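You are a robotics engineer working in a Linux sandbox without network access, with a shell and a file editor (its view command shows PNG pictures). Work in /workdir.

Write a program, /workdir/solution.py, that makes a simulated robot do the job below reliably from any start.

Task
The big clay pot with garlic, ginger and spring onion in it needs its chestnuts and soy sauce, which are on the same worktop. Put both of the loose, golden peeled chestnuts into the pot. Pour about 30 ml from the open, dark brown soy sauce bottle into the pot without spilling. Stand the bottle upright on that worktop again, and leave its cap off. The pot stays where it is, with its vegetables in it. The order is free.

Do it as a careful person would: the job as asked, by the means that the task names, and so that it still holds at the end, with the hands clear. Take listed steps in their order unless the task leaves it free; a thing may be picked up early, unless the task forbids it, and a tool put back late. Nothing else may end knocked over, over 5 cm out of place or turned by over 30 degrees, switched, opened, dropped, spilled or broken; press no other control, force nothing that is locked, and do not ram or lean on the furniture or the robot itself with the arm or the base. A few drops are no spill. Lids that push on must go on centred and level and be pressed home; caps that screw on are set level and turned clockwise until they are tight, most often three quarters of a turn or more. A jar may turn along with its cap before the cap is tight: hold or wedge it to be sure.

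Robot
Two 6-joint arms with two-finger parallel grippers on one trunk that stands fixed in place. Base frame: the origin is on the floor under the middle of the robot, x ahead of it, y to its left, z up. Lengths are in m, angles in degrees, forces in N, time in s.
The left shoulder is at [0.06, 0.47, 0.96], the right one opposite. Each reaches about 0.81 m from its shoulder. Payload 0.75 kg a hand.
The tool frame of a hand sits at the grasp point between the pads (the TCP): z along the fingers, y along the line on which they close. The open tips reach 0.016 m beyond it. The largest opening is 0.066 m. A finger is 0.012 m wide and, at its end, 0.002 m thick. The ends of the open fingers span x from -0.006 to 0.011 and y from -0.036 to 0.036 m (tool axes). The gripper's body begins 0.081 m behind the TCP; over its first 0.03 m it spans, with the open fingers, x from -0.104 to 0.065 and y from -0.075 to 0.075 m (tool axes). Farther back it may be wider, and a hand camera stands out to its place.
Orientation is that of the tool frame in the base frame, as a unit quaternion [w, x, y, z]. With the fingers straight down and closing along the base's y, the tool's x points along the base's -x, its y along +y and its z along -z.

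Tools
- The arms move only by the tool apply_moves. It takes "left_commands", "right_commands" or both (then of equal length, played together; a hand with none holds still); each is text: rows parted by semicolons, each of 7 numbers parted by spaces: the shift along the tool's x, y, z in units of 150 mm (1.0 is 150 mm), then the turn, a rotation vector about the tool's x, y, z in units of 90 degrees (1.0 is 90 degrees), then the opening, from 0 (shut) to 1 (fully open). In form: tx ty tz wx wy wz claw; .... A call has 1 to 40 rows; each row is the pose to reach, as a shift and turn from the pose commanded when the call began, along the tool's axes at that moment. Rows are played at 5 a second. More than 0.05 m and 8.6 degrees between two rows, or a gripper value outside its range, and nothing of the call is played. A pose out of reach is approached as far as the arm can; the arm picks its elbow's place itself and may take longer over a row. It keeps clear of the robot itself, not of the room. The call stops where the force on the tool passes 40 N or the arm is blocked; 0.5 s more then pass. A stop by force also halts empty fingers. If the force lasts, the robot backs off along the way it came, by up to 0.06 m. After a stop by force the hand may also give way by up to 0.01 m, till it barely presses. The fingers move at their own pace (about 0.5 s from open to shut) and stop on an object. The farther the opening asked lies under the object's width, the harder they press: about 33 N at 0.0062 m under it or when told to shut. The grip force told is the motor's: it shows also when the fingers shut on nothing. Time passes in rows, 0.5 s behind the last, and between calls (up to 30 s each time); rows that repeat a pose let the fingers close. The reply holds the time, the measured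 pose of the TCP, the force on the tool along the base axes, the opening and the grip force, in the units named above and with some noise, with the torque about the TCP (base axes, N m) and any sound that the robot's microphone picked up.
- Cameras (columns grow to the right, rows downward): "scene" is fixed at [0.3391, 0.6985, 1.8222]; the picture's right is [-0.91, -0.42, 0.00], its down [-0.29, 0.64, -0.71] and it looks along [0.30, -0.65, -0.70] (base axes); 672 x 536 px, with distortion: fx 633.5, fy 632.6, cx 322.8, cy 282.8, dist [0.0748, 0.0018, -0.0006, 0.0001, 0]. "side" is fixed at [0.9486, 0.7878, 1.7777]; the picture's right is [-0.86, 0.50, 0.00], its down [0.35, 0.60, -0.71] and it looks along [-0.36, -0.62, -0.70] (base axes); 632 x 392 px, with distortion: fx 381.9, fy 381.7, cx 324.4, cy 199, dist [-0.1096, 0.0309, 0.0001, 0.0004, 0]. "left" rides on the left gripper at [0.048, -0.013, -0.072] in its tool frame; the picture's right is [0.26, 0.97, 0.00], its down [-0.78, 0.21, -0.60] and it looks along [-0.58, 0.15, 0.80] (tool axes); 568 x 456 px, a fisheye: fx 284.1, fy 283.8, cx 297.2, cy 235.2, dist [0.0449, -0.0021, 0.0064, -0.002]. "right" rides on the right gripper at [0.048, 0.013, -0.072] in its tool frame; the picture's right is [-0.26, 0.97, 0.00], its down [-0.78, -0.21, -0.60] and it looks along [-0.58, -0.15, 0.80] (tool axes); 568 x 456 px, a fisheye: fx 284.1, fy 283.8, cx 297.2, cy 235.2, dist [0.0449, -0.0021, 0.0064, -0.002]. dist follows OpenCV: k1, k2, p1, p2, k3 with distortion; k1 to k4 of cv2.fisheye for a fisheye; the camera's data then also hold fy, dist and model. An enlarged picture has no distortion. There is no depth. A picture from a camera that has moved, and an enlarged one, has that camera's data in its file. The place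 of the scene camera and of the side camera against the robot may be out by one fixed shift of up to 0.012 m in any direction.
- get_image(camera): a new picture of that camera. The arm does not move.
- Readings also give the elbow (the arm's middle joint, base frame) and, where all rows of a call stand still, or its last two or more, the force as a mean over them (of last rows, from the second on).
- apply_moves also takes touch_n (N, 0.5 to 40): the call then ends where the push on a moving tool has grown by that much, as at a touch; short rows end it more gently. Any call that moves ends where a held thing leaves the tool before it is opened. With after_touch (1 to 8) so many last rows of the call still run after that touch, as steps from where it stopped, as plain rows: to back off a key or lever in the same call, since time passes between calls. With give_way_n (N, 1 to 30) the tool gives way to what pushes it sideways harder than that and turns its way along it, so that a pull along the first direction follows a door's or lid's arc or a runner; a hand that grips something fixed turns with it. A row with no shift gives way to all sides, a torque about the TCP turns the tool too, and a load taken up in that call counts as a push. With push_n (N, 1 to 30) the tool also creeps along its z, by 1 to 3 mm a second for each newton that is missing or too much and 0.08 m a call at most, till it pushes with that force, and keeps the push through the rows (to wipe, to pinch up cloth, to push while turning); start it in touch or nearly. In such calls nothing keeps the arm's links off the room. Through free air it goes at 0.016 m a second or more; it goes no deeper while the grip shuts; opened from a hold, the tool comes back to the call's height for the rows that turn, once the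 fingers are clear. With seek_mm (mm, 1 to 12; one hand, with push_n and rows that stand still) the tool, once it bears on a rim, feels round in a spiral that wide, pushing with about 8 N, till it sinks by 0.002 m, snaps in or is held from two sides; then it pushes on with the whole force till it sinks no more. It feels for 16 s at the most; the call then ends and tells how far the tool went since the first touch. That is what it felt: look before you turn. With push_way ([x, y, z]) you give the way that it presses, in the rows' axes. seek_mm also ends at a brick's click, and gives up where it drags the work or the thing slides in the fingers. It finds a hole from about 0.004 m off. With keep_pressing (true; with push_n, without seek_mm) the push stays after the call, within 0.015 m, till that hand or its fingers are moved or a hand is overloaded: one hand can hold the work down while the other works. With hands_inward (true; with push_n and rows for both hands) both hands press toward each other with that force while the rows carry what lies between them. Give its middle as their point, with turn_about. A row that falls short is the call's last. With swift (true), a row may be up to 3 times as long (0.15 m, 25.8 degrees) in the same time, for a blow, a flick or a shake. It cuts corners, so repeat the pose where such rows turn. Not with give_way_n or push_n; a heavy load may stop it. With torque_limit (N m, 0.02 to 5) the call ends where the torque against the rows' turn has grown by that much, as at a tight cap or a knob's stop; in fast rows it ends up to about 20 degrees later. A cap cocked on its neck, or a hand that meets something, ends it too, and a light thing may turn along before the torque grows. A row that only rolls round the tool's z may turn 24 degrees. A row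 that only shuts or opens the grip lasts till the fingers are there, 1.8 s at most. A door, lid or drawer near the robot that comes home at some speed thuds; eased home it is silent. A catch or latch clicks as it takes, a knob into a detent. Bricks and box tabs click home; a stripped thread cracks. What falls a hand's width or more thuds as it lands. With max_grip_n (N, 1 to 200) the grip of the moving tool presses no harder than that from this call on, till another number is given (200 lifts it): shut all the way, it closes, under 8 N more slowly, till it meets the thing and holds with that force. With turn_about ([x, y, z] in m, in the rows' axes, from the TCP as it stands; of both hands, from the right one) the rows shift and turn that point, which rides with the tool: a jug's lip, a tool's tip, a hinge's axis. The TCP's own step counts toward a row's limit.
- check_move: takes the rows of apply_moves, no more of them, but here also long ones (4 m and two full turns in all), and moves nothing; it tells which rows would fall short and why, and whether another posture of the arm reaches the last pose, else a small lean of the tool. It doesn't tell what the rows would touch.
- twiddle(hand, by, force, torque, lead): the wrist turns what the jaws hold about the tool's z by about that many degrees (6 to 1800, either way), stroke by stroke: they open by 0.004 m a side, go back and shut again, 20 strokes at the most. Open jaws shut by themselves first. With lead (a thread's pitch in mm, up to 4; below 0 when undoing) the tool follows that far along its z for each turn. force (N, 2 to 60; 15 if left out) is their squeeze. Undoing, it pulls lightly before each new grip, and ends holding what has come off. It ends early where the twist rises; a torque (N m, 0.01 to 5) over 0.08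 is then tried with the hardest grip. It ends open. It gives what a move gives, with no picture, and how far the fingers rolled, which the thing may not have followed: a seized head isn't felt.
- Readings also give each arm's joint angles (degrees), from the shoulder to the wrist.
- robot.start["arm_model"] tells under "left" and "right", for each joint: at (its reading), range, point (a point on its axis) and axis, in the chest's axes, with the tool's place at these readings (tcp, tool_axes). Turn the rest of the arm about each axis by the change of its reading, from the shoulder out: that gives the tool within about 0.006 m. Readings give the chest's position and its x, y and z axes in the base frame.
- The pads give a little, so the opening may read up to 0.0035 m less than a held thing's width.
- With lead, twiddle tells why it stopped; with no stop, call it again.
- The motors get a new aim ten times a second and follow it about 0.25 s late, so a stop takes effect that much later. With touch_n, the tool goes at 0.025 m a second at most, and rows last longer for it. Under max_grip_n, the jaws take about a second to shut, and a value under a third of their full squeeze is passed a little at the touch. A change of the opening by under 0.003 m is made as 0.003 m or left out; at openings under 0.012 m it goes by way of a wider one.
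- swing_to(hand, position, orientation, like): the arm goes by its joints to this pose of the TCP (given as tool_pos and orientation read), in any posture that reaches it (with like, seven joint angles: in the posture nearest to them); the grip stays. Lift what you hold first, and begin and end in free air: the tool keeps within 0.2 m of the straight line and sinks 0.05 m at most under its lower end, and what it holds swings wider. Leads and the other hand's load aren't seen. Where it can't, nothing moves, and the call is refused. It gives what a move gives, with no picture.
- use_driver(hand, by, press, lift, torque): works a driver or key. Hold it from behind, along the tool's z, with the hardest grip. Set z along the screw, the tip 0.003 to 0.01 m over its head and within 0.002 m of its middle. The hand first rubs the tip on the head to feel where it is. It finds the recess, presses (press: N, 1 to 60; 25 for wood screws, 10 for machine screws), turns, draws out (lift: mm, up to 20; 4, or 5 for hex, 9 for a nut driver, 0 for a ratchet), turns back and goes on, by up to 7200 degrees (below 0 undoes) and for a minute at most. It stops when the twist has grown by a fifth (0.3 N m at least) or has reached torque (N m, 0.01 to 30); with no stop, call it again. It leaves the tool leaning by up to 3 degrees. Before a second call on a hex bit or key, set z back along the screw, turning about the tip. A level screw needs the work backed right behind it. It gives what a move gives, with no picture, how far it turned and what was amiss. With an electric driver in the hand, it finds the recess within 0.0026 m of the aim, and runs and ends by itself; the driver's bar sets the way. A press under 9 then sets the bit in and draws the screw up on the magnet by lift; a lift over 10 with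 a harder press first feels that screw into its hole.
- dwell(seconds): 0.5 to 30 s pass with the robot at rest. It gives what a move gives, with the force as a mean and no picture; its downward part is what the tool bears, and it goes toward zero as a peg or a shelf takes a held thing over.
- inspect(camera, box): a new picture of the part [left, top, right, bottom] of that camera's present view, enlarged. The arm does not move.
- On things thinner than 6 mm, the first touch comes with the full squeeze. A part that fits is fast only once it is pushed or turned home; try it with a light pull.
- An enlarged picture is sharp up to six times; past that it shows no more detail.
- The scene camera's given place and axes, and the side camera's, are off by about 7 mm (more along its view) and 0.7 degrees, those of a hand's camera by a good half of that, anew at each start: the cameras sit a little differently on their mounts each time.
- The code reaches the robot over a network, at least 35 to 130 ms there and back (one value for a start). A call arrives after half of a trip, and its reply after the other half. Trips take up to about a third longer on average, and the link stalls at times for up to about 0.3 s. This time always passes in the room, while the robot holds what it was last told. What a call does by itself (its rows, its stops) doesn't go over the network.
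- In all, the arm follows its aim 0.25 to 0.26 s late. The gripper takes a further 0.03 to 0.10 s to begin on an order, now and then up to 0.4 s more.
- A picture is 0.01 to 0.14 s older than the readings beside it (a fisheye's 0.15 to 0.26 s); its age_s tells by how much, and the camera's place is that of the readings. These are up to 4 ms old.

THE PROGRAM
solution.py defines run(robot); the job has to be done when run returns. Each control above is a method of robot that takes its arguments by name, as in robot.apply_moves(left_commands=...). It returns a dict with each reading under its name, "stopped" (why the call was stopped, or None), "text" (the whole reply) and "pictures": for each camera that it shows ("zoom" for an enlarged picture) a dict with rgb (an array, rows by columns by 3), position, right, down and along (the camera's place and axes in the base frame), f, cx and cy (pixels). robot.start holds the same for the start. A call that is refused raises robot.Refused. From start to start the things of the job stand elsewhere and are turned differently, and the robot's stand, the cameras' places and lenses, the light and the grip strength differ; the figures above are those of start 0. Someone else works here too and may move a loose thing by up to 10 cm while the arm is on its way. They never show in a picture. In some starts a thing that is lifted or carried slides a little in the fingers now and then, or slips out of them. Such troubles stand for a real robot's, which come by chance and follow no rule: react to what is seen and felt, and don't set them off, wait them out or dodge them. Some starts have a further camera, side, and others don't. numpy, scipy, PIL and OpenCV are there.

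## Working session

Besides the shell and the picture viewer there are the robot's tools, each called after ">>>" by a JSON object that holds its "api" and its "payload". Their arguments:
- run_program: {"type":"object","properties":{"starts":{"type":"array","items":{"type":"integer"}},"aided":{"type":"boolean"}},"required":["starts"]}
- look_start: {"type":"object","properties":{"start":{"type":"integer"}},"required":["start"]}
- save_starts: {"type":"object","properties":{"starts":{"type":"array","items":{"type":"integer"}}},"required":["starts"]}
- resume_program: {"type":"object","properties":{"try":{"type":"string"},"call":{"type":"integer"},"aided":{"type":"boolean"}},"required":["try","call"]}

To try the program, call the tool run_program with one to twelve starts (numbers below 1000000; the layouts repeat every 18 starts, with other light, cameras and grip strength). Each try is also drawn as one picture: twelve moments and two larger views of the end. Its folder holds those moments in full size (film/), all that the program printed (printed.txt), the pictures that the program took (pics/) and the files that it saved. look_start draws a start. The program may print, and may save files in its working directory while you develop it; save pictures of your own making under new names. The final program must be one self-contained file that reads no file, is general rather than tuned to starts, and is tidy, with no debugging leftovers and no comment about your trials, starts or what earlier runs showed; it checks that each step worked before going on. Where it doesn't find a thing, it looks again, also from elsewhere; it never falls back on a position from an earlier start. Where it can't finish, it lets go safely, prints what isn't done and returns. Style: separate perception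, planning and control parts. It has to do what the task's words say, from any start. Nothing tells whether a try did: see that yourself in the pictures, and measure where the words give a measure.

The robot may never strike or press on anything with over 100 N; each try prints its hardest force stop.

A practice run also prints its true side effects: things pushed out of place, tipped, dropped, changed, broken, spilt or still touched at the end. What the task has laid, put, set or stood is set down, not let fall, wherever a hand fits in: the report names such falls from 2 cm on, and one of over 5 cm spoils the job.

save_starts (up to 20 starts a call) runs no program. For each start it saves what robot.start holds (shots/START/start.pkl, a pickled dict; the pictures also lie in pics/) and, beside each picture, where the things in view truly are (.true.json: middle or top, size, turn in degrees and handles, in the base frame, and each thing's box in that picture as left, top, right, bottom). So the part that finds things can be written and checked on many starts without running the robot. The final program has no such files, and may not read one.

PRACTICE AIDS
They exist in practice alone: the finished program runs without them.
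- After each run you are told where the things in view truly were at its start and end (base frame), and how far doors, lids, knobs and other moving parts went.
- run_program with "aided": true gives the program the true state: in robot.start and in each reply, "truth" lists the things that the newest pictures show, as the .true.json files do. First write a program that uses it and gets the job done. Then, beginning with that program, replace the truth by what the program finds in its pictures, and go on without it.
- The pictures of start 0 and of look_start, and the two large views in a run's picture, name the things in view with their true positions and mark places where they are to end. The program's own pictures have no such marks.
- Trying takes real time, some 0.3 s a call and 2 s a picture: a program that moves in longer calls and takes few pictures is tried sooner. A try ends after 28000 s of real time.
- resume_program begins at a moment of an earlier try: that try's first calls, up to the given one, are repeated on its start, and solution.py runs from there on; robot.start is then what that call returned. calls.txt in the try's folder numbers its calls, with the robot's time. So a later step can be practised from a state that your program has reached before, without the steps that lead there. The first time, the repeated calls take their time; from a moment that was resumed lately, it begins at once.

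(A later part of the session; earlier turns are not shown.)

```bash
cd /workdir && cat dev/dbg.py dev/x3.py dev/x2.py dev/cat.py dev/tr.py; cat dev/t5.py; ls runs; cat runs/007*/calls.txt | head -80
```

```text
def log(*a):
    with open('log.txt','a') as f: f.write(' '.join(str(np.round(x,4)) if isinstance(x,(np.ndarray,float,np.floating)) else str(x) for x in a)+'\n')
def thing(r,name): return [t for t in r.get('truth',[]) if t['name']==name]
def show(A,tag=''):
    r=A.reply
    if A.side+'_contact_force' not in r: return log(tag,A.pose.p,A.width)
    e=np.degrees(Rotation.from_matrix(A.aim.R.T@A.pose.R).as_rotvec())
    log(tag,A.side[0],'t',r['t'],'pos',A.pose.p,'err',np.round((A.pose.p-A.aim.p)*1000),np.round(e,1),'F',r[A.side+'_contact_force'],'w',A.width,'q',r[A.side+'_joint angles'])
def loadpic(f):
    import json
    p=json.load(open(f[:-4]+'.json')); p['rgb']=cv2.imread(f)[...,::-1].copy(); return Camera(p)
import pickle
def run(robot):
    s=robot.start; log={'truth':s['truth']}
    def keep(k,A,c): log[k]=dict(pic=A.reply['pictures'].get('zoom') or A.reply['pictures'][A.side],pose=tuple(A.pose),w=A.width,truth=A.reply.get('truth')); return c
    pot=np.array(thing(s,'clay pot')[0]['centre']); nuts=[np.array(t['centre']) for t in thing(s,'peeled chestnut')]
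    L=Arm(robot,'left'); R=Arm(robot,'right')
    R.opening=0
    R.move(R.kin.in_plane(R.kin.shoulder+heading(22)*.40+UP*.31,60)); show(R,'survey'); keep('rsurvey',R,R.look())
    b=np.array(thing(R.reply,'soy sauce bottle')[0]['centre']); foot=at_height(b,WORKTOP); f=heading(R.kin.azimuth(b))
    R.opening=FULL_OPENING
    for name,back,z,pitch in (('g1',0.085,1.16,68),('g2',0.10,1.05,45),('g3',0.085,0.99,15)):
        g=R.kin.steepest(at_height(foot-f*back,z),pitch); R.move(g); R.settle(g,0.004,2); show(R,name)
        c=keep(name,R,R.look()); side=np.cross(f,UP)
        keep(name+'z',R,R.enlarge(c,[foot+UP*h+side*y+f*x for h in (-.01,.13) for y in (-.045,.045) for x in (-.03,.03)]))
    R.move(R.kin.in_plane(at_height(foot-f*.12,1.08),45),R.home); show(R,'home')
    L.move(L.kin.steepest(np.array([.50,.30,1.12]),70)); show(L,'survey'); keep('lsurvey',L,L.look())
    g=L.kin.steepest(nuts[0]+UP*.11-heading(L.kin.azimuth(nuts[0]))*.04,70); L.move(g); keep('lnut',L,L.look())
    L.opening=0.03
    g=L.kin.steepest(at_height(pot-heading(L.kin.azimuth(pot))*.17,1.13),60); L.move(L.kin.steepest(at_height(g.p+[0,.1,0],1.15)),g); show(L,'pot'); keep('lpot',L,L.look())
    pickle.dump(log,open('log.pkl','wb'))
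def azim(side,p): return np.degrees(np.arctan2(p[1]-(0.47 if side=='left' else -0.47),p[0]-0.06))
def hv(a): return np.array([np.cos(np.radians(a)),np.sin(np.radians(a)),0])
SH={'left':np.array([.06,.47,.96]),'right':np.array([.06,-.47,.96])}
def steep(side,p,top=70,lim=0.585):
    for pitch in range(top,9,-1):
        R=tool_R(azim(side,p),pitch)
        if np.linalg.norm(p-R[:,2]*.2-SH[side])<lim: break
    return R
def blob_near(cam,p):
    bs=[b for b in golden_blobs(cam) if b['solid']>.85 and b['warm']>.45 and 0.008<b['semi'][1]*np.linalg.norm(p-cam.pos)<0.028]
    return max(bs,key=lambda b:b['ray']@unit(p-cam.pos))
def pick(robot,A,p):
    R=steep(A.side,p+UP*.03); A.bias=np.zeros(3); off=R@np.array([0.003,0,0.009]); obs=[]
    A.go(p-R[:,2]*0.13+UP*0.05,R,claw=1,step=.04,turn=8)
    for d in (0.11,0.06,0.03,0.0):
        settle(A,p-off-R[:,2]*d,R); A.show('d %.2f'%d)
        cam=Cam(robot.get_image(camera=A.side)['pictures'][A.side]); b=blob_near(cam,p); obs.append((cam.pos,b['ray'],b['semi']))
        p=cam.pos+b['ray']*(p[2]-cam.pos[2])/b['ray'][2]
        if len(obs)>1:
            (c0,r0,s0),(c1,r1,s1)=obs[0],obs[-1]; k=s1[1]/s0[1]; D=min(np.roots([k*k-1,-2*(c1-c0)@r1,-(c1-c0)@(c1-c0)]),key=lambda v:abs(v-.1))
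            t=np.linalg.lstsq(np.c_[r0,-r1],c1-c0,rcond=None)[0]
            print('  by size',(c1+r1*D).round(4),'size',(2*s1*D*1000).round(1),'by rays',(c1+r1*t[1]).round(4))
            p=c1+r1*D
        print('  p',p.round(4),'tool',(A.mR.T@(p-A.mp)*1000).round(1))
    A.go(claw=0,hold=4,max_grip_n=6); A.show('shut')
    A.go(A.p-R[:,2]*0.03+UP*0.14); A.show('up')
    r=robot.get_image(camera=A.side); print(thing(r,'peeled chestnut'))
def run(robot):
    s=robot.start
    pot=np.array(thing(s,'clay pot')[0]['centre']); nuts=[np.array(t['centre']) for t in thing(s,'peeled chestnut')]
    A=Arm(robot,'left'); az=azim('left',pot); far=np.linalg.norm((pot-SH['left'])[:2])>0.76
    for k,p in enumerate(nuts):
        pick(robot,A,p)
        back,z=(((0.115,0.995),(0.06,1.02)) if far else ((0.0,0.945),(0.03,0.97)))[k]
        q=pot-hv(az)*back; q[2]=z; R=steep('left',q,lim=0.6)
        hi=q-hv(az)*0.05; hi[2]=1.1
        A.go(hi,steep('left',hi,lim=0.59)); robot.get_image(camera='left')
        A.go(q+UP*0.04-hv(az)*0.015,R); robot.get_image(camera='left')
        r=A.go(q,R,step=0.005,touch_n=15); A.show('in')
        r=zoom(robot,'scene',Cam(s['pictures']['scene']),[pot+[x,y,zz] for x in(-.14,.14) for y in (-.14,.14) for zz in(-.05,.05)]); print(thing(r,'peeled chestnut'))
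        A.go(claw=.8,hold=3)
        r=robot.get_image(camera='left'); print(thing(r,'peeled chestnut'))
        A.go(hi,steep('left',hi,lim=0.59))
import sys,cv2,numpy as np
# cat.py out height cols files...
out,h,cols=sys.argv[1],int(sys.argv[2]),int(sys.argv[3])
g=1.0
fs=sys.argv[4:]
if fs[0].startswith('g='): g=float(fs[0][2:]); fs=fs[1:]
ims=[]
for f in fs:
    im=cv2.imread(f); im=cv2.resize(im,(round(im.shape[1]*h/im.shape[0]),h),interpolation=cv2.INTER_AREA if im.shape[0]>h else cv2.INTER_CUBIC)
    im=(255*(im/255.)**g).astype(np.uint8)
    import os
    if os.environ.get("FLIP"): im=im[::-1,::-1].copy()
    p=f.split('/'); cv2.putText(im,(p[-3][:12]+' ' if len(p)>2 else '')+p[-1][:-4],(4,14),0,0.45,(0,255,255),1); ims.append(im)
rows=[np.hstack(ims[i:i+cols]) for i in range(0,len(ims),cols)]
W=max(r.shape[1] for r in rows)
cv2.imwrite(out,np.vstack([np.pad(r,((0,0),(0,W-r.shape[1]),(0,0))) for r in rows]))
import json,glob
def truth(i):
    out=[]
    for f in sorted(glob.glob(f'/workdir/shots/{i}/pics/*.true.json')):
        for t in json.load(open(f))['things']:
            k=(t['name'],tuple(t.get('centre',t.get('top'))))
            if k not in [(o['name'],tuple(o.get('centre',o.get('top')))) for o in out]: out.append(t)
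    return out
if __name__=='__main__':
    for i in range(18):
        print('---',i)
        for t in sorted(truth(i),key=lambda t:t['name']):
            if 'knob' in t['name'] or 'dial' in t['name'] or 'burner' in t['name']: continue
            print('  ',t['name'],t.get('centre',t.get('top')),t.get('size'),t.get('yaw'),t.get('foot_top_z',''),t.get('handles',''))
import sys,glob,pickle,time
exec(''.join(open(f).read() for f in sorted(glob.glob('src/[0-3]*.py')))+open('dev/dbg.py').read())
sys.path.insert(0,'dev'); from tr import truth
np.set_printoptions(suppress=True,linewidth=200)
print([(h,round(volume_at(h/1000)),tilt_keeping(volume_at(h/1000)).round(1),tilt_keeping(volume_at(h/1000)-30).round(1)) for h in (56,62,72.2,80,90)])
def pit(R): return round(np.degrees(np.arcsin(-R[2,2])))
for i in (0,2,3,4,8,14,16,17):
    s=pickle.load(open(f'shots/{i}/start.pkl','rb')); T=truth(i); g=lambda n:[np.array(t['centre']) for t in T if t['name']==n]
    pot=Body(at_height(g('clay pot')[0],.91),UP); nuts=g('peeled chestnut'); bot=Body(at_height(g('soy sauce bottle')[0],.91),UP)
    L,R=Kinematics(s,'left'),Kinematics(s,'right'); o=str(i); t=time.time()
    for k in (0,1):
        ax=plan_nut_grasp(L,nuts[k],.054,[nuts[1-k]],pot); o+=' nut %s'%(None if ax is None else (round(bearing(ax[:,2])-L.azimuth(nuts[k])),pit(ax)),)
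    for K in (L,R):
        tk=[]
        for k in (0,1):
            pose,spot,gap=plan_nut_release(K,pot,tk); tk.append(spot); o+=' %s[%s z%.0f p%d g%.0f]'%(K.side[0],(spot[:2]*1000).round(),pose.to_base(NUT_IN_HAND)[2]*1000,pit(pose.R),gap*1000)
    a,b=plan_hand_over(L,R,pot); o+=' bot %s'%(plan_bottle_grasp(R,bot,pot),)
    held=Body(tool_axes(0,15).T@(-UP*.078),tool_axes(0,15).T@UP); P=plan_pour(R,held,pot,85,.18)
    print(o,'pour ext %.3f'%R.extension(P),round(time.time()-t,1))
    if i in(0,14): print('   ',L.extension(a).round(3),R.extension(b).round(3),np.degrees(L.joints(a,np.radians([0,0,0,0,60,0]))).round(),np.degrees(R.joints(b,np.radians([0,0,0,0,60,0]))).round(),a.R[:,0].round(2),np.degrees(R.joints(P,np.radians([0,0,0,0,30,0]))).round())
002_start0
003_start0
003_start4
004_start0
005_start0
006_start0
007_start0
008_start0
008_start4
009_start0
009_start1
009_start2
009_start3
009_start5
009_start8
010_start1
011_start20
011_start21
011_start23
011_start26
011_start29
011_start32
011_start34
011_start35
011_start36
1 2.3 s apply_moves
2 2.4 s get_image
3 4.5 s inspect
4 6.2 s apply_moves
5 8.0 s apply_moves
6 9.1 s apply_moves
7 9.2 s get_image
8 11.3 s apply_moves
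9 12.4 s apply_moves
10 12.5 s get_image
11 14.3 s apply_moves
12 15.3 s apply_moves
13 16.4 s apply_moves
14 17.5 s apply_moves
15 17.6 s get_image
16 19.5 s apply_moves
17 21.4 s apply_moves
18 23.0 s dwell
19 25.9 s apply_moves
20 27.6 s dwell
21 29.2 s dwell
22 30.9 s dwell
23 31.0 s get_image
24 33.5 s apply_moves
25 36.1 s apply_moves
26 37.2 s apply_moves
27 38.2 s apply_moves
28 41.7 s apply_moves
29 41.8 s get_image
30 43.3 s apply_moves
31 43.4 s inspect
32 44.7 s apply_moves
33 44.9 s inspect
34 45.7 s apply_moves
35 45.9 s inspect
36 46.8 s apply_moves
37 46.9 s inspect
38 47.8 s apply_moves
39 47.9 s inspect
40 48.8 s apply_moves
41 48.9 s inspect
42 49.8 s apply_moves
43 50.0 s inspect
44 50.8 s apply_moves
45 51.0 s inspect
46 51.8 s apply_moves
47 52.0 s inspect
48 52.9 s apply_moves
49 53.0 s inspect
50 53.9 s apply_moves
51 54.0 s inspect
52 54.9 s apply_moves
53 55.0 s inspect
54 55.9 s apply_moves
55 56.0 s inspect
56 56.9 s apply_moves
57 57.0 s inspect
58 58.1 s apply_moves
59 58.3 s inspect
60 59.1 s apply_moves
61 59.3 s inspect
62 60.1 s apply_moves
63 60.3 s inspect
64 61.1 s apply_moves
65 61.2 s inspect
66 62.1 s apply_moves
67 62.3 s inspect
68 65.0 s dwell
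69 65.1 s inspect
70 67.8 s dwell
71 67.9 s inspect
72 70.6 s dwell
73 70.7 s inspect
74 73.4 s dwell
75 73.5 s inspect
76 73.7 s get_image
77 73.9 s get_image
78 75.4 s apply_moves
79 75.5 s inspect
80 78.2 s apply_moves
```

View /workdir/start0/pics/000_scene.png

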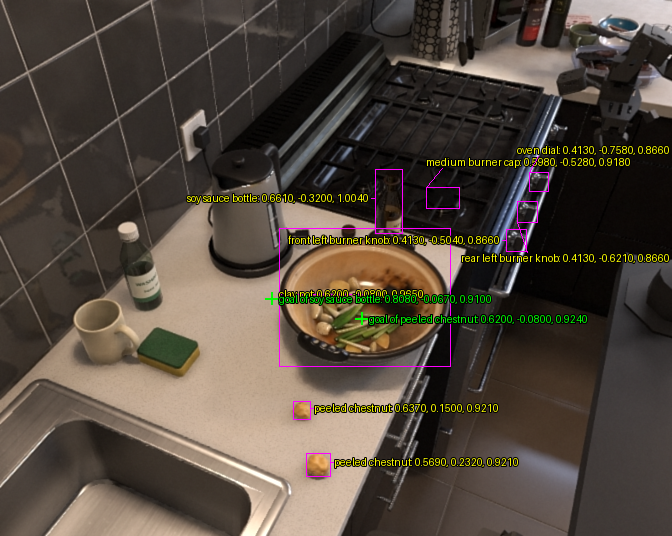

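```bash
cd /workdir && cat dev/x1.py; cat runs/007*/printed.txt | cut -c1-220 | head -70
```

```text
def grab(robot,A,b):
    yaw=np.degrees(np.arctan2(b[1]+0.47,b[0]-0.06))
    f=tool_R(yaw,0)[:,2]; base=b-UP*.094; axis=UP.copy(); A.bias=np.zeros(3)
    A.go(b-f*0.13+UP*0.14,tool_R(yaw,65),step=0.04,turn=8)
    cam=Cam(robot.get_image(camera='right')['pictures']['right'])
    base,axis,q=search_bottle(Edges(cam),base,axis,0.03,0.002,(-.015,0,.015)); print('fit',base.round(4),axis.round(3),q)
    level_pic(robot,cam,base,axis)
    A.go(b-f*0.13+UP*0.04,tool_R(yaw,35),step=0.03,turn=8)
    for pitch,back in ((15,0.075),(15,0.045),(15,-0.005)):
        yaw=azim('right',base-tool_R(yaw,0)[:,2]*back)
        R=grip_R(axis,yaw,pitch); R=Rot.from_euler('z',yaw-np.degrees(np.arctan2(R[1,2],R[0,2])),degrees=True).as_matrix()@R; fw=grip_R(axis,yaw,0)[:,2]
        settle(A,base+axis*0.078-fw*back,R); A.show('app')
        cam=Cam(robot.get_image(camera='right')['pictures']['right'])
        if back>0: base,axis,q=search_bottle(Edges(cam),base,axis,0.012,0.0015,(-.008,0,.008))
        else: base,axis,q=fit_bottle(Edges(cam),base,axis)
        print('fit',base.round(4),axis.round(3),q,'tool',(A.mR.T@(base+axis*.078-A.mp)*1000).round(1))
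    A.go(claw=0,hold=3); A.show('shut')
    return yaw,base,axis
def level_pic(robot,cam,base,axis):
    s=unit(np.cross(axis,base-cam.pos))
    return zoom(robot,'right',cam,[base+axis*z+s*y for z in (-.02,.2) for y in (-.035,.035)])

def azim(side,p): return np.degrees(np.arctan2(p[1]-(0.47 if side=='left' else -0.47),p[0]-0.06))
def hv(a): return np.array([np.cos(np.radians(a)),np.sin(np.radians(a)),0])
def run(robot):
    s=robot.start
    b=np.array(thing(s,'soy sauce bottle')[0]['centre']); pot=np.array(thing(s,'clay pot')[0]['centre'])
    A=Arm(robot,'right'); L=Arm(robot,'left')
    yaw,base,axis=grab(robot,A,b)
    p0,R0=A.p.copy(),A.R.copy()
    ax=A.mR.T@axis; mouth=A.mR.T@(base+axis*.188-A.mp)
    A.go(A.p+UP*0.06,step=0.015); A.show('lift')
    A.take(robot.dwell(seconds=1)); A.show('dwell')
    A.go(p0+UP*0.2,tool_R(azim('right',p0),30),step=0.015); A.show('lift')
    for k in range(3): A.take(robot.dwell(seconds=1)); A.show('dwell')
    r=robot.get_image(camera='right'); print(thing(r,'soy sauce bottle'))
    az=azim('right',pot); lip=pot-hv(az)*0.04; lip[2]=1.10; y2=az-30
    R=tool_R(y2,18,-88); p=lip-R@mouth
    print(ik('right',p+UP*.04,R))
    A.go(p+UP*0.09,tool_R(y2,18,-20),step=0.015); A.show('over')
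    A.go(p+UP*0.04,tool_R(y2,18,-70),step=0.015); A.show('over')
    for k in range(2): A.go(A.p+(p-A.mp)*.8); A.show('corr')
    c=lip+hv(150)*0.2+UP*0.08; RL=tool_R(-30,45)
    L.go(c-RL@[.048,-.013,-.072],RL,step=.04,turn=8); L.show('left')
    cam=Cam(robot.get_image(camera='left')['pictures']['left'])
    box=[lip+[x,y,z] for x in (-.03,.03) for y in (-.04,.03) for z in (-.07,.03)]
    for roll in np.r_[-78,-82,np.arange(-83,-91.1,-0.5)]:
        A.go(None,tool_R(y2,18,roll),turn=2,hold=0); A.show('roll %.1f'%roll)
        r=zoom(robot,'left',cam,box); t=thing(r,'soy sauce bottle')[0]
        print('   tilt read %.2f'%np.degrees(np.arccos((A.mR@ax)[2])),t['tilt'],t['foot_top_z'])
    for k in range(4):
        A.take(robot.dwell(seconds=2)); A.show('dwell'); r=zoom(robot,'left',cam,box)
    robot.get_image(camera='left'); robot.get_image(camera='right')
    A.go(None,tool_R(y2,18,-70),turn=8); zoom(robot,'left',cam,box)
    A.go(p+UP*0.09,tool_R(y2,18,-20),step=0.015); robot.get_image(camera='left')
    A.go(p0+UP*0.2,tool_R(azim('right',p0),30),step=0.015)
    A.go(p0+UP*0.05,R0,step=0.015); A.show('down'); A.go(p0,step=0.005); A.show('down')
    A.go(claw=1,hold=3); f=tool_R(yaw,0)[:,2]
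    A.go(p0-f*0.08,step=0.015); A.go(b-f*0.13+UP*0.14,tool_R(yaw,65),step=0.04,turn=8)
    cam=Cam(robot.get_image(camera='right')['pictures']['right'])
    base,axis,q=search_bottle(Edges(cam),b-UP*.094,UP,0.03,0.002,(-.015,0,.015)); print('fit',base.round(4),axis.round(3),q)
    level_pic(robot,cam,base,axis)
    sc=Cam(s['pictures']['scene'])
    zoom(robot,'scene',sc,[pot+[x,y,zz] for x in(-.1,.1) for y in (-.1,.1) for zz in(-.05,.0)])
fit [ 0.6643 -0.3335  0.9124] [-0.019  0.026  0.999] 0.7081428922997414
app t 9.1 pos [ 0.5899 -0.3484  0.9902] err mm [1.5 1.  5.4] deg [-0.2 -0.1 -0.2] F [0.5, -0.5, 7.5] T [-0.15, 0.45, 0.09] w 0.0659 0.1 q [13.2, 13.1, 0.0, 118.6, 1.3, -27.5, -2.9]
fit [ 0.658  -0.3215  0.911 ] [-0.009  0.03   1.   ] 0.3588190288826525 tool [-16.9  13.3  70.3]
app t 12.4 pos [ 0.6138 -0.3292  0.9897] err mm [-1.6  0.7  0.2] deg [-0.1  0.5 -0.2] F [-13.0, -1.0, 1.9] T [0.1, -0.06, -0.06] w 0.0659 0.0 q [14.3, 17.0, 0.0, 111.8, 0.1, -23.6, -2.1]
fit [ 0.6585 -0.3142  0.9108] [-0.012 -0.003  1.   ] 0.701530449016313 tool [-11.3   3.1  44.6]
app t 17.5 pos [ 0.6627 -0.3111  0.9873] err mm [-1.2 -1.3 -4.5] deg [-0.1  0.9 -0.1] F [-0.7, 0.1, 2.7] T [-0.05, 0.37, -0.07] w 0.0659 0.0 q [14.7, 25.2, 0.0, 98.9, -0.5, -19.6, 0.6]
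fit [ 0.6596 -0.3146  0.9107] [0.008 0.    1.   ] 0.6111143270226865 tool [-0.6 -2.7 -3.5]
shut t 19.5 pos [ 0.6627 -0.311   0.9873] err mm [-1.2 -1.2 -4.5] deg [-0.   0.9 -0.2] F [-0.4, 0.2, 3.9] T [-0.11, 0.62, -0.06] w 0.0511 32.9 q [14.7, 25.2, 0.0, 99.0, -0.6, -19.7, 0.6]
lift t 21.4 pos [ 0.6654 -0.311   1.0119] err mm [  1.5  -1.2 -39.9] deg [ 0.1  4.  -0.2] F [1.4, -0.7, -15.1] T [0.06, -0.44, 0.03] w 0.0511 33.1 q [14.7, 22.7, 0.0, 95.4, -0.1, -10.4, 0.1]
dwell t 23.0 pos [ 0.6654 -0.3108  1.0133] err mm [  1.5  -1.  -38.5] deg [ 0.1  4.  -0.2] F [2.8, 0.8, -12.8] T [0.08, -0.42, 0.05] w 0.0511 33.3 q [14.7, 22.7, 0.0, 95.3, -0.1, -10.4, 0.1]
lift t 25.9 pos [ 0.6641 -0.3107  1.1831] err mm [ 0.2 -0.9 -8.7] deg [ 0.   1.  -0.1] F [-23.1, -7.2, -16.4] T [0.17, -0.41, 0.0] w 0.0511 33.0 q [14.8, 20.5, 0.0, 56.7, 0.0, 43.9, -0.1]
dwell t 27.6 pos [ 0.6643 -0.3102  1.1831] err mm [ 0.4 -0.4 -8.7] deg [ 0.2  1.2 -0.2] F [-15.7, -5.0, -11.4] T [0.14, -0.35, 0.03] w 0.0511 33.2 q [14.9, 20.7, 0.0, 56.3, -0.4, 44.2, 0.0]
dwell t 29.2 pos [ 0.6644 -0.3102  1.1834] err mm [ 0.5 -0.4 -8.4] deg [ 0.2  1.2 -0.2] F [-14.0, -4.7, -10.0] T [0.12, -0.3, 0.0] w 0.0511 33.2 q [14.9, 20.7, 0.0, 56.3, -0.4, 44.3, 0.0]
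dwell t 30.9 pos [ 0.6644 -0.3101  1.1834] err mm [ 0.5 -0.3 -8.4] deg [ 0.2  1.2 -0.3] F [-12.1, -3.8, -8.9] T [0.12, -0.27, 0.04] w 0.0511 33.1 q [14.9, 20.8, 0.0, 56.2, -0.4, 44.3, 0.0]
[{'name': 'soy sauce bottle', 'centre': [0.67, -0.311, 1.199], 'size': [0.054, 0.054, 0.188], 'yaw': -75.0, 'tilt': 16, 'foot_top_z': [1.101, 1.297]}]
[33.4, 18.1, 0.0, 79.6, -66.9, 29.7, -14.6]
over t 33.5 pos [ 0.6312 -0.2039  1.1523] err mm [  8.3   3.5 -22.2] deg [-0.3  2.1 -0.7] F [15.9, 9.1, 1.4] T [0.24, -0.1, 0.27] w 0.0511 33.0 q [33.2, 20.2, 0.0, 69.9, -52.9, 34.6, 37.3]
over t 36.1 pos [ 0.6271 -0.2049  1.1047] err mm [  4.2   2.5 -19.8] deg [-1.4  1.1 -0.4] F [11.3, 7.9, -0.2] T [0.03, 0.2, -0.49] w 0.0511 32.6 q [33.5, 20.1, 0.0, 79.3, -66.7, 30.2, 3.6]
corr t 37.2 pos [ 0.6237 -0.2067  1.0872] err mm [  4.2   2.6 -21.2] deg [-1.7  1.2 -0.8] F [12.8, 9.9, -0.7] T [-0.07, 0.14, -0.47] w 0.0511 32.5 q [33.5, 20.1, 0.0, 82.6, -71.7, 29.1, 9.0]
corr t 38.2 pos [ 0.6236 -0.2069  1.0854] err mm [  4.7   2.9 -20.9] deg [-1.7  1.2 -0.9] F [13.5, 9.4, -0.9] T [-0.05, 0.14, -0.47] w 0.0511 32.6 q [33.5, 20.1, 0.0, 82.9, -72.3, 28.9, 9.7]
left t 41.7 pos [0.4694 0.0214 1.1633] err mm [-24.6  55.4   0.3] deg [-1.3  5.2 -3.2] F [0.1, -0.4, 4.8] T [0.16, 0.32, 0.04] w 0.0659 0.1 q [52.6, 40.1, 0.0, 16.4, -15.5, 86.6, 22.1]
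roll -78.0 t 43.3 pos [ 0.6227 -0.2065  1.0841] err mm [  3.8   3.3 -22.2] deg [-1.8  0.8 -0.5] F [12.6, 9.3, -2.0] T [0.01, 0.14, -0.46] w 0.0511 32.8 q [33.5, 20.0, 0.0, 83.4, -72.8, 28.7, 2.7]
   tilt read 74.81 75 [1.028, 1.142]
roll -82.0 t 44.7 pos [ 0.6223 -0.2068  1.0833] err mm [  3.4   3.  -23. ] deg [-1.9  0.6 -0.8] F [5.1, 3.1, -5.4] T [-0.03, -0.01, 0.01] w 0.0511 32.5 q [33.5, 20.0, 0.0, 83.4, -72.5, 28.6, -2.0]
   tilt read 78.85 79 [1.031, 1.135]
roll -83.0 t 45.7 pos [ 0.6222 -0.2067  1.0834] err mm [  3.3   3.1 -22.9] deg [-2.   0.5 -1.1] F [5.3, 4.4, -4.9] T [-0.09, -0.08, -0.05] w 0.0511 32.7 q [33.5, 20.0, 0.0, 83.4, -72.5, 28.6, -3.2]
   tilt read 79.94 80 [1.033, 1.133]
roll -83.5 t 46.8 pos [ 0.6229 -0.207   1.0847] err mm [  4.    2.8 -21.6] deg [-1.6  0.6 -1. ] F [13.3, 7.1, -1.4] T [0.27, 0.04, 0.38] w 0.0511 33.5 q [33.5, 20.0, 0.0, 83.4, -73.2, 28.6, -2.9]
   tilt read 80.44 80 [1.034, 1.133]
roll -84.0 t 47.8 pos [ 0.6225 -0.2072  1.084 ] err mm [  3.6   2.6 -22.3] deg [-1.8  0.6 -1. ] F [13.6, 10.2, -3.2] T [-0.1, 0.06, -0.46] w 0.0511 32.9 q [33.5, 19.9, 0.0, 83.6, -73.3, 28.6, -3.3]
   tilt read 80.83 81 [1.034, 1.132]
roll -84.5 t 48.8 pos [ 0.6224 -0.2073  1.0838] err mm [  3.5   2.5 -22.5] deg [-1.8  0.6 -0.5] F [11.4, 8.9, -2.1] T [-0.08, 0.08, -0.42] w 0.0511 32.7 q [33.5, 19.9, 0.0, 83.6, -73.3, 28.6, -3.3]
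   tilt read 80.83 81 [1.034, 1.132]
roll -85.0 t 49.8 pos [ 0.6221 -0.2074  1.0831] err mm [  3.2   2.4 -23.2] deg [-1.9  0.5 -1. ] F [10.5, 9.0, -5.1] T [-0.17, -0.01, -0.29] w 0.0511 32.7 q [33.5, 19.9, 0.0, 83.6, -72.8, 28.6, -4.7]
   tilt read 81.75 82 [1.034, 1.129]
roll -85.5 t 50.8 pos [ 0.6224 -0.2076  1.0841] err mm [  3.5   2.2 -22.2] deg [-1.7  0.6 -0.9] F [6.9, 2.8, -3.5] T [0.26, 0.03, 0.34] w 0.0511 33.0 q [33.5, 19.9, 0.0, 83.7, -73.4, 28.6, -4.6]
   tilt read 82.14 82 [1.036, 1.129]
roll -86.0 t 51.8 pos [ 0.6222 -0.2075  1.0838] err mm [  3.3   2.3 -22.5] deg [-1.9  0.6 -1.1] F [5.2, 4.6, -4.6] T [-0.1, -0.03, -0.15] w 0.0511 32.8 q [33.5, 19.9, 0.0, 83.7, -73.2, 28.6, -5.5]
   tilt read 82.79 83 [1.036, 1.128]
roll -86.5 t 52.9 pos [ 0.6219 -0.2074  1.0835] err mm [  3.    2.4 -22.8] deg [-1.9  0.5 -0.7] F [7.0, 4.9, -5.9] T [-0.16, -0.03, -0.27] w 0.0511 33.2 q [33.5, 19.8, 0.0, 83.7, -73.0, 28.6, -5.8]
   tilt read 82.88 83 [1.036, 1.128]
roll -87.0 t 53.9 pos [ 0.6217 -0.2076  1.0828] err mm [  2.8   2.2 -23.5] deg [-2.3  0.5 -1. ] F [-0.4, 0.7, -6.4] T [-0.15, -0.02, -0.23] w 0.0511 33.0 q [33.5, 19.8, 0.0, 83.7, -72.3, 28.6, -7.2]
   tilt read 83.49 83 [1.036, 1.126]
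roll -87.5 t 54.9 pos [ 0.6218 -0.208   1.0837] err mm [  2.9   1.8 -22.6] deg [-2.1  0.6 -0.9] F [1.7, -0.2, -5.1] T [0.26, 0.04, 0.36] w 0.0511 33.0 q [33.5, 19.8, 0.0, 83.7, -72.8, 28.7, -7.2]
   tilt read 83.93 84 [1.037, 1.126]
roll -88.0 t 55.9 pos [ 0.622  -0.2078  1.0845] err mm [  3.1   2.  -21.8] deg [-1.8  0.5 -0.7] F [5.7, 3.7, -3.2] T [-0.03, 0.11, -0.48] w 0.0511 33.2 q [33.5, 19.8, 0.0, 83.7, -73.1, 28.6, -7.2]
   tilt read 84.33 84 [1.039, 1.126]
roll -88.5 t 56.9 pos [ 0.6219 -0.2077  1.0842] err mm [  3.    2.1 -22.1] deg [-2.   0.5 -0.9] F [5.1, 5.1, -5.2] T [-0.14, -0.05, -0.3] w 0.0511 32.7 q [33.5, 19.8, 0.0, 83.7, -72.9, 28.6, -8.2]
   tilt read 84.90 85 [1.039, 1.125]
roll -89.0 t 58.1 pos [ 0.6218 -0.2084  1.0837] err mm [  2.9   1.4 -22.6] deg [-2.1  0.7 -1. ] F [2.2, -0.1, -5.3] T [-0.08, -0.06, -0.02] w 0.0511 32.6 q [33.5, 19.8, 0.0, 83.7, -72.6, 29.0, -9.0]
   tilt read 85.46 85 [1.039, 1.123]
roll -89.5 t 59.1 pos [ 0.6221 -0.2079  1.085 ] err mm [  3.2   1.9 -21.3] deg [-1.8  0.7 -0.9] F [6.8, 5.2, -1.9] T [-0.08, 0.15, -0.44] w 0.0511 33.5 q [33.5, 19.8, 0.0, 83.7, -73.3, 28.8, -8.9]
   tilt read 85.91 86 [1.041, 1.124]
roll -90.0 t 60.1 pos [ 0.6215 -0.2079  1.0843] err mm [  2.6   1.9 -22. ] deg [-2.   0.5 -0.9] F [5.3, 5.2, -4.2] T [-0.22, 0.0, -0.39] w 0.0511 33.0 q [33.5, 19.7, 0.0, 83.7, -72.9, 28.7, -9.6]
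   tilt read 86.30 86 [1.041, 1.122]
roll -90.5 t 61.1 pos [ 0.6221 -0.2079  1.0856] err mm [  3.2   1.9 -20.7] deg [-1.5  0.5 -0.8] F [12.3, 8.9, -1.2] T [-0.05, 0.15, -0.44] w 0.0511 32.9 q [33.5, 19.7, 0.0, 83.7, -73.7, 28.7, -9.3]
   tilt read 86.75 87 [1.043, 1.123]
roll -91.0 t 62.1 pos [ 0.6216 -0.2077  1.085 ] err mm [  2.7   2.1 -21.3] deg [-1.8  0.4 -0.9] F [7.6, 5.6, -3.3] T [0.1, 0.11, -0.26] w 0.0511 32.5 q [33.5, 19.7, 0.0, 83.7, -73.3, 28.6, -10.2]
   tilt read 87.19 87 [1.043, 1.121]
dwell t 65.0 pos [ 0.6214 -0.2077  1.0852] err mm [  2.5   2.1 -21.1] deg [-1.7  0.4 -0.9] F [6.1, 4.5, -3.3] T [0.1, 0.13, -0.17] w 0.0509 33.0 q [33.5, 19.7, 0.0, 83.8, -73.4, 28.6, -10.2]
dwell t 67.8 pos [ 0.6213 -0.2078  1.0854] err mm [  2.4   2.  -20.9] deg [-1.7  0.4 -0.9] F [6.0, 2.8, -3.9] T [0.09, 0.06, -0.16] w 0.0509 32.9 q [33.5, 19.6, 0.0, 83.8, -73.4, 28.6, -10.2]
dwell t 70.6 pos [ 0.6212 -0.2079  1.0857] err mm [  2.3   1.9 -20.6] deg [-1.7  0.4 -0.9] F [4.9, 3.4, -4.3] T [0.1, 0.05, -0.17] w 0.0509 33.1 q [33.5, 19.6, 0.0, 83.8, -73.4, 28.6, -10.2]
dwell t 73.4 pos [ 0.6211 -0.2079  1.086 ] err mm [  2.2   1.9 -20.3] deg [-1.7  0.4 -0.9] F [5.2, 3.7, -4.3] T [0.09, 0.09, -0.13] w 0.0509 32.7 q [33.5, 19.6, 0.0, 83.9, -73.4, 28.6, -10.2]
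down t 83.6 pos [ 0.6637 -0.3089  1.0397] err mm [-0.2  0.9 -2.1] deg [-0.1  0.7 -0.1] F [2.9, 2.1, 4.3] T [-0.06, 0.49, -0.04] w 0.0509 32.3 q [14.9, 20.6, 0.0, 95.3, -0.5, -11.6, 0.7]
down t 86.6 pos [ 0.6645 -0.3094  0.9895] err mm [ 0.6  0.4 -2.3] deg [-0.1  0.7 -0.1] F [3.1, -0.2, 4.5] T [-0.2, 0.52, 0.06] w 0.0509 32.5 q [14.9, 25.4, 0.0, 98.3, -0.2, -19.3, 0.3]
fit [ 0.6688 -0.3329  0.9128] [-0.019  0.027  0.999] 0.7099294224785627
```

```bash
cd /workdir && python3 dev/tr.py | grep -E "^---|chestnut|soy|clay" | cut -c1-110 | awk '/^---/{printf "\n%s ",$2; next}{ $1=$1; gsub(/peeled chestnut/,"N"); gsub(/soy sauce bottle/,"B"); gsub(/clay pot/,"P"); sub(/\] \[.*/,"]"); printf "%s ",$0}'; echo; python3 dev/t5.py; python3 dev/tr.py | sed -n 1,16p
```

```text
0 P [0.62, -0.08, 0.965] N [0.569, 0.232, 0.921] N [0.637, 0.15, 0.921] B [0.661, -0.32, 1.004] 
1 P [0.629, 0.032, 0.965] N [0.634, 0.285, 0.921] N [0.571, 0.323, 0.921] B [0.533, -0.24, 1.004] 
2 P [0.636, -0.081, 0.965] N [0.613, 0.232, 0.921] N [0.611, 0.18, 0.921] B [0.617, -0.33, 1.004] 
3 P [0.632, 0.061, 0.965] N [0.65, 0.319, 0.921] N [0.514, 0.337, 0.921] B [0.669, -0.192, 1.004] 
4 P [0.62, 0.02, 0.965] N [0.575, 0.329, 0.921] N [0.658, 0.301, 0.921] B [0.559, -0.244, 1.004] 
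5 P [0.62, 0.02, 0.965] N [0.535, 0.253, 0.921] N [0.553, 0.325, 0.921] B [0.683, -0.241, 1.004] 
6 P [0.62, 0.02, 0.965] N [0.542, 0.3, 0.921] N [0.651, 0.276, 0.921] B [0.522, -0.208, 1.004] 
7 P [0.62, 0.02, 0.965] N [0.6, 0.302, 0.921] N [0.52, 0.289, 0.921] B [0.537, -0.219, 1.004] 
8 P [0.62, 0.07, 0.965] N [0.619, 0.352, 0.921] N [0.556, 0.388, 0.921] B [0.638, -0.184, 1.004] 
9 P [0.62, 0.02, 0.965] N [0.563, 0.282, 0.921] N [0.636, 0.303, 0.921] B [0.627, -0.248, 1.004] 
10 P [0.62, 0.02, 0.965] N [0.601, 0.301, 0.921] N [0.532, 0.288, 0.921] B [0.665, -0.223, 1.004] 
11 P [0.62, 0.02, 0.965] N [0.537, 0.271, 0.921] N [0.647, 0.272, 0.921] B [0.608, -0.247, 1.004] 
12 P [0.62, 0.02, 0.965] N [0.571, 0.247, 0.921] N [0.653, 0.323, 0.921] B [0.592, -0.208, 1.004] 
13 P [0.626, -0.09, 0.965] N [0.57, 0.232, 0.921] N [0.637, 0.151, 0.921] B [0.633, -0.329, 1.004] 
14 P [0.62, -0.03, 0.965] N [0.541, 0.25, 0.921] N [0.616, 0.249, 0.921] B [0.562, -0.298, 1.004] 
15 P [0.62, -0.03, 0.965] N [0.615, 0.276, 0.921] N [0.515, 0.207, 0.921] B [0.527, -0.268, 1.004] 
16 P [0.62, 0.02, 0.965] N [0.588, 0.288, 0.921] N [0.595, 0.238, 0.921] B [0.578, -0.208, 1.004] 
17 P [0.62, 0.02, 0.965] N [0.533, 0.314, 0.921] N [0.635, 0.311, 0.921] B [0.537, -0.216, 1.004] 
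[(56, 116, np.float64(85.9), np.float64(88.0)), (62, 129, np.float64(85.0), np.float64(87.1)), (72.2, 150, np.float64(83.6), np.float64(85.6)), (80, 166, np.float64(82.4), np.float64(84.5)), (90, 188, np.float64(81.0), np.float64(83.1))]
0 nut (0, 70) nut (-15, 60) l[[-3. 40.] z943 p36 g-8] l[[-47.   9.] z943 p40 g-9] r[[ 31. -10.] z943 p53 g23] r[[ 2. 33.] z943 p53 g23] bot (0, 15) pour ext 0.488 0.5
    0.569 0.562 [-40.  31.  52. -63.  27. -28.] [ 27.  28.  55.  79.  54. -78.] [-0.9  -0.44 -0.  ] [ 31.  20.  84. -77.  26.  -5.]
2 nut (-30, 70) nut (-45, 60) l[[-40.   2.] z943 p31 g-9] l[[11. 26.] z947 p20 g-8] r[[ 31. -10.] z943 p49 g20] r[[ 2. 33.] z943 p49 g17] bot (0, 15) pour ext 0.499 0.4
3 nut (-30, 70) nut (0, 70) l[[31. 10.] z943 p47 g18] l[[  1. -33.] z943 p47 g14] r[[-47.  -8.] z943 p41 g-8] r[[ -4. -39.] z943 p37 g-8] bot (0, 15) pour ext 0.579 0.4
4 nut (0, 70) nut (0, 70) l[[32.  8.] z943 p42 g11] l[[ -1. -33.] z943 p42 g8] r[[32. -6.] z943 p32 g-2] r[[-2. 33.] z959 p31 g2] bot (0, 15) pour ext 0.545 0.3
8 nut (0, 70) nut (0, 70) l[[31. 10.] z943 p51 g22] l[[  1. -33.] z943 p51 g20] r[[-47.  -9.] z943 p42 g-7] r[[-11. -46.] z943 p42 g-8] bot (0, 15) pour ext 0.576 0.4
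14 nut (0, 70) nut (0, 70) l[[32.  6.] z943 p29 g-6] l[[-47.   7.] z943 p51 g-6] r[[32. -8.] z943 p44 g14] r[[-0. 33.] z943 p44 g11] bot (0, 15) pour ext 0.515 0.3
    0.561 0.563 [-36.  28.  56. -71.  34. -19.] [ 31.  28.  55.  77.  47. -76.] [-0.93 -0.37 -0.  ] [ 35.  25.  75. -70.  27. -13.]
16 nut (-30, 70) nut (-45, 65) l[[32.  8.] z943 p42 g11] l[[ -1. -33.] z943 p42 g8] r[[32. -6.] z943 p32 g-2] r[[-2. 33.] z963 p31 g4] bot (0, 15) pour ext 0.545 0.3
17 nut (0, 70) nut (0, 70) l[[32.  8.] z943 p42 g11] l[[ -1. -33.] z943 p42 g8] r[[32. -6.] z943 p32 g-2] r[[-2. 33.] z959 p31 g2] bot (0, 15) pour ext 0.545 0.3
--- 0
   clay pot [0.62, -0.08, 0.965] [0.31, 0.35, 0.109] 180.0 [0.91, 1.019] [[0.623, -0.243, 1.006], [0.635, 0.082, 1.006]]
   peeled chestnut [0.569, 0.232, 0.921] [0.035, 0.038, 0.024] 56.0 [0.906, 0.937] 
   peeled chestnut [0.637, 0.15, 0.921] [0.03, 0.031, 0.024] 43.0 [0.905, 0.936] 
   sink unit worktop [0.808, -0.067, 0.91] [0.612, 0.596] -90.0  
   soy sauce bottle [0.661, -0.32, 1.004] [0.054, 0.054, 0.188] -67.0 [0.91, 1.098] 
--- 1
   clay pot [0.629, 0.032, 0.965] [0.31, 0.35, 0.109] 170.0 [0.91, 1.019] [[0.604, -0.129, 1.006], [0.671, 0.189, 1.006]]
   peeled chestnut [0.634, 0.285, 0.921] [0.035, 0.038, 0.024] 86.0 [0.906, 0.937] 
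   peeled chestnut [0.571, 0.323, 0.921] [0.03, 0.031, 0.024] -150.0 [0.905, 0.936] 
   sink unit worktop [0.808, 0.033, 0.91] [0.612, 0.596] -90.0  
   soy sauce bottle [0.533, -0.24, 1.004] [0.054, 0.054, 0.188] 81.0 [0.91, 1.098] 
--- 2
   clay pot [0.636, -0.081, 0.965] [0.31, 0.35, 0.109] -6.0 [0.91, 1.019] [[0.65, 0.081, 1.006], [0.604, -0.241, 1.006]]
   peeled chestnut [0.613, 0.232, 0.921] [0.035, 0.038, 0.024] 166.0 [0.906, 0.937] 
   peeled chestnut [0.611, 0.18, 0.921] [0.03, 0.031, 0.024] 98.0 [0.905, 0.936] 
```

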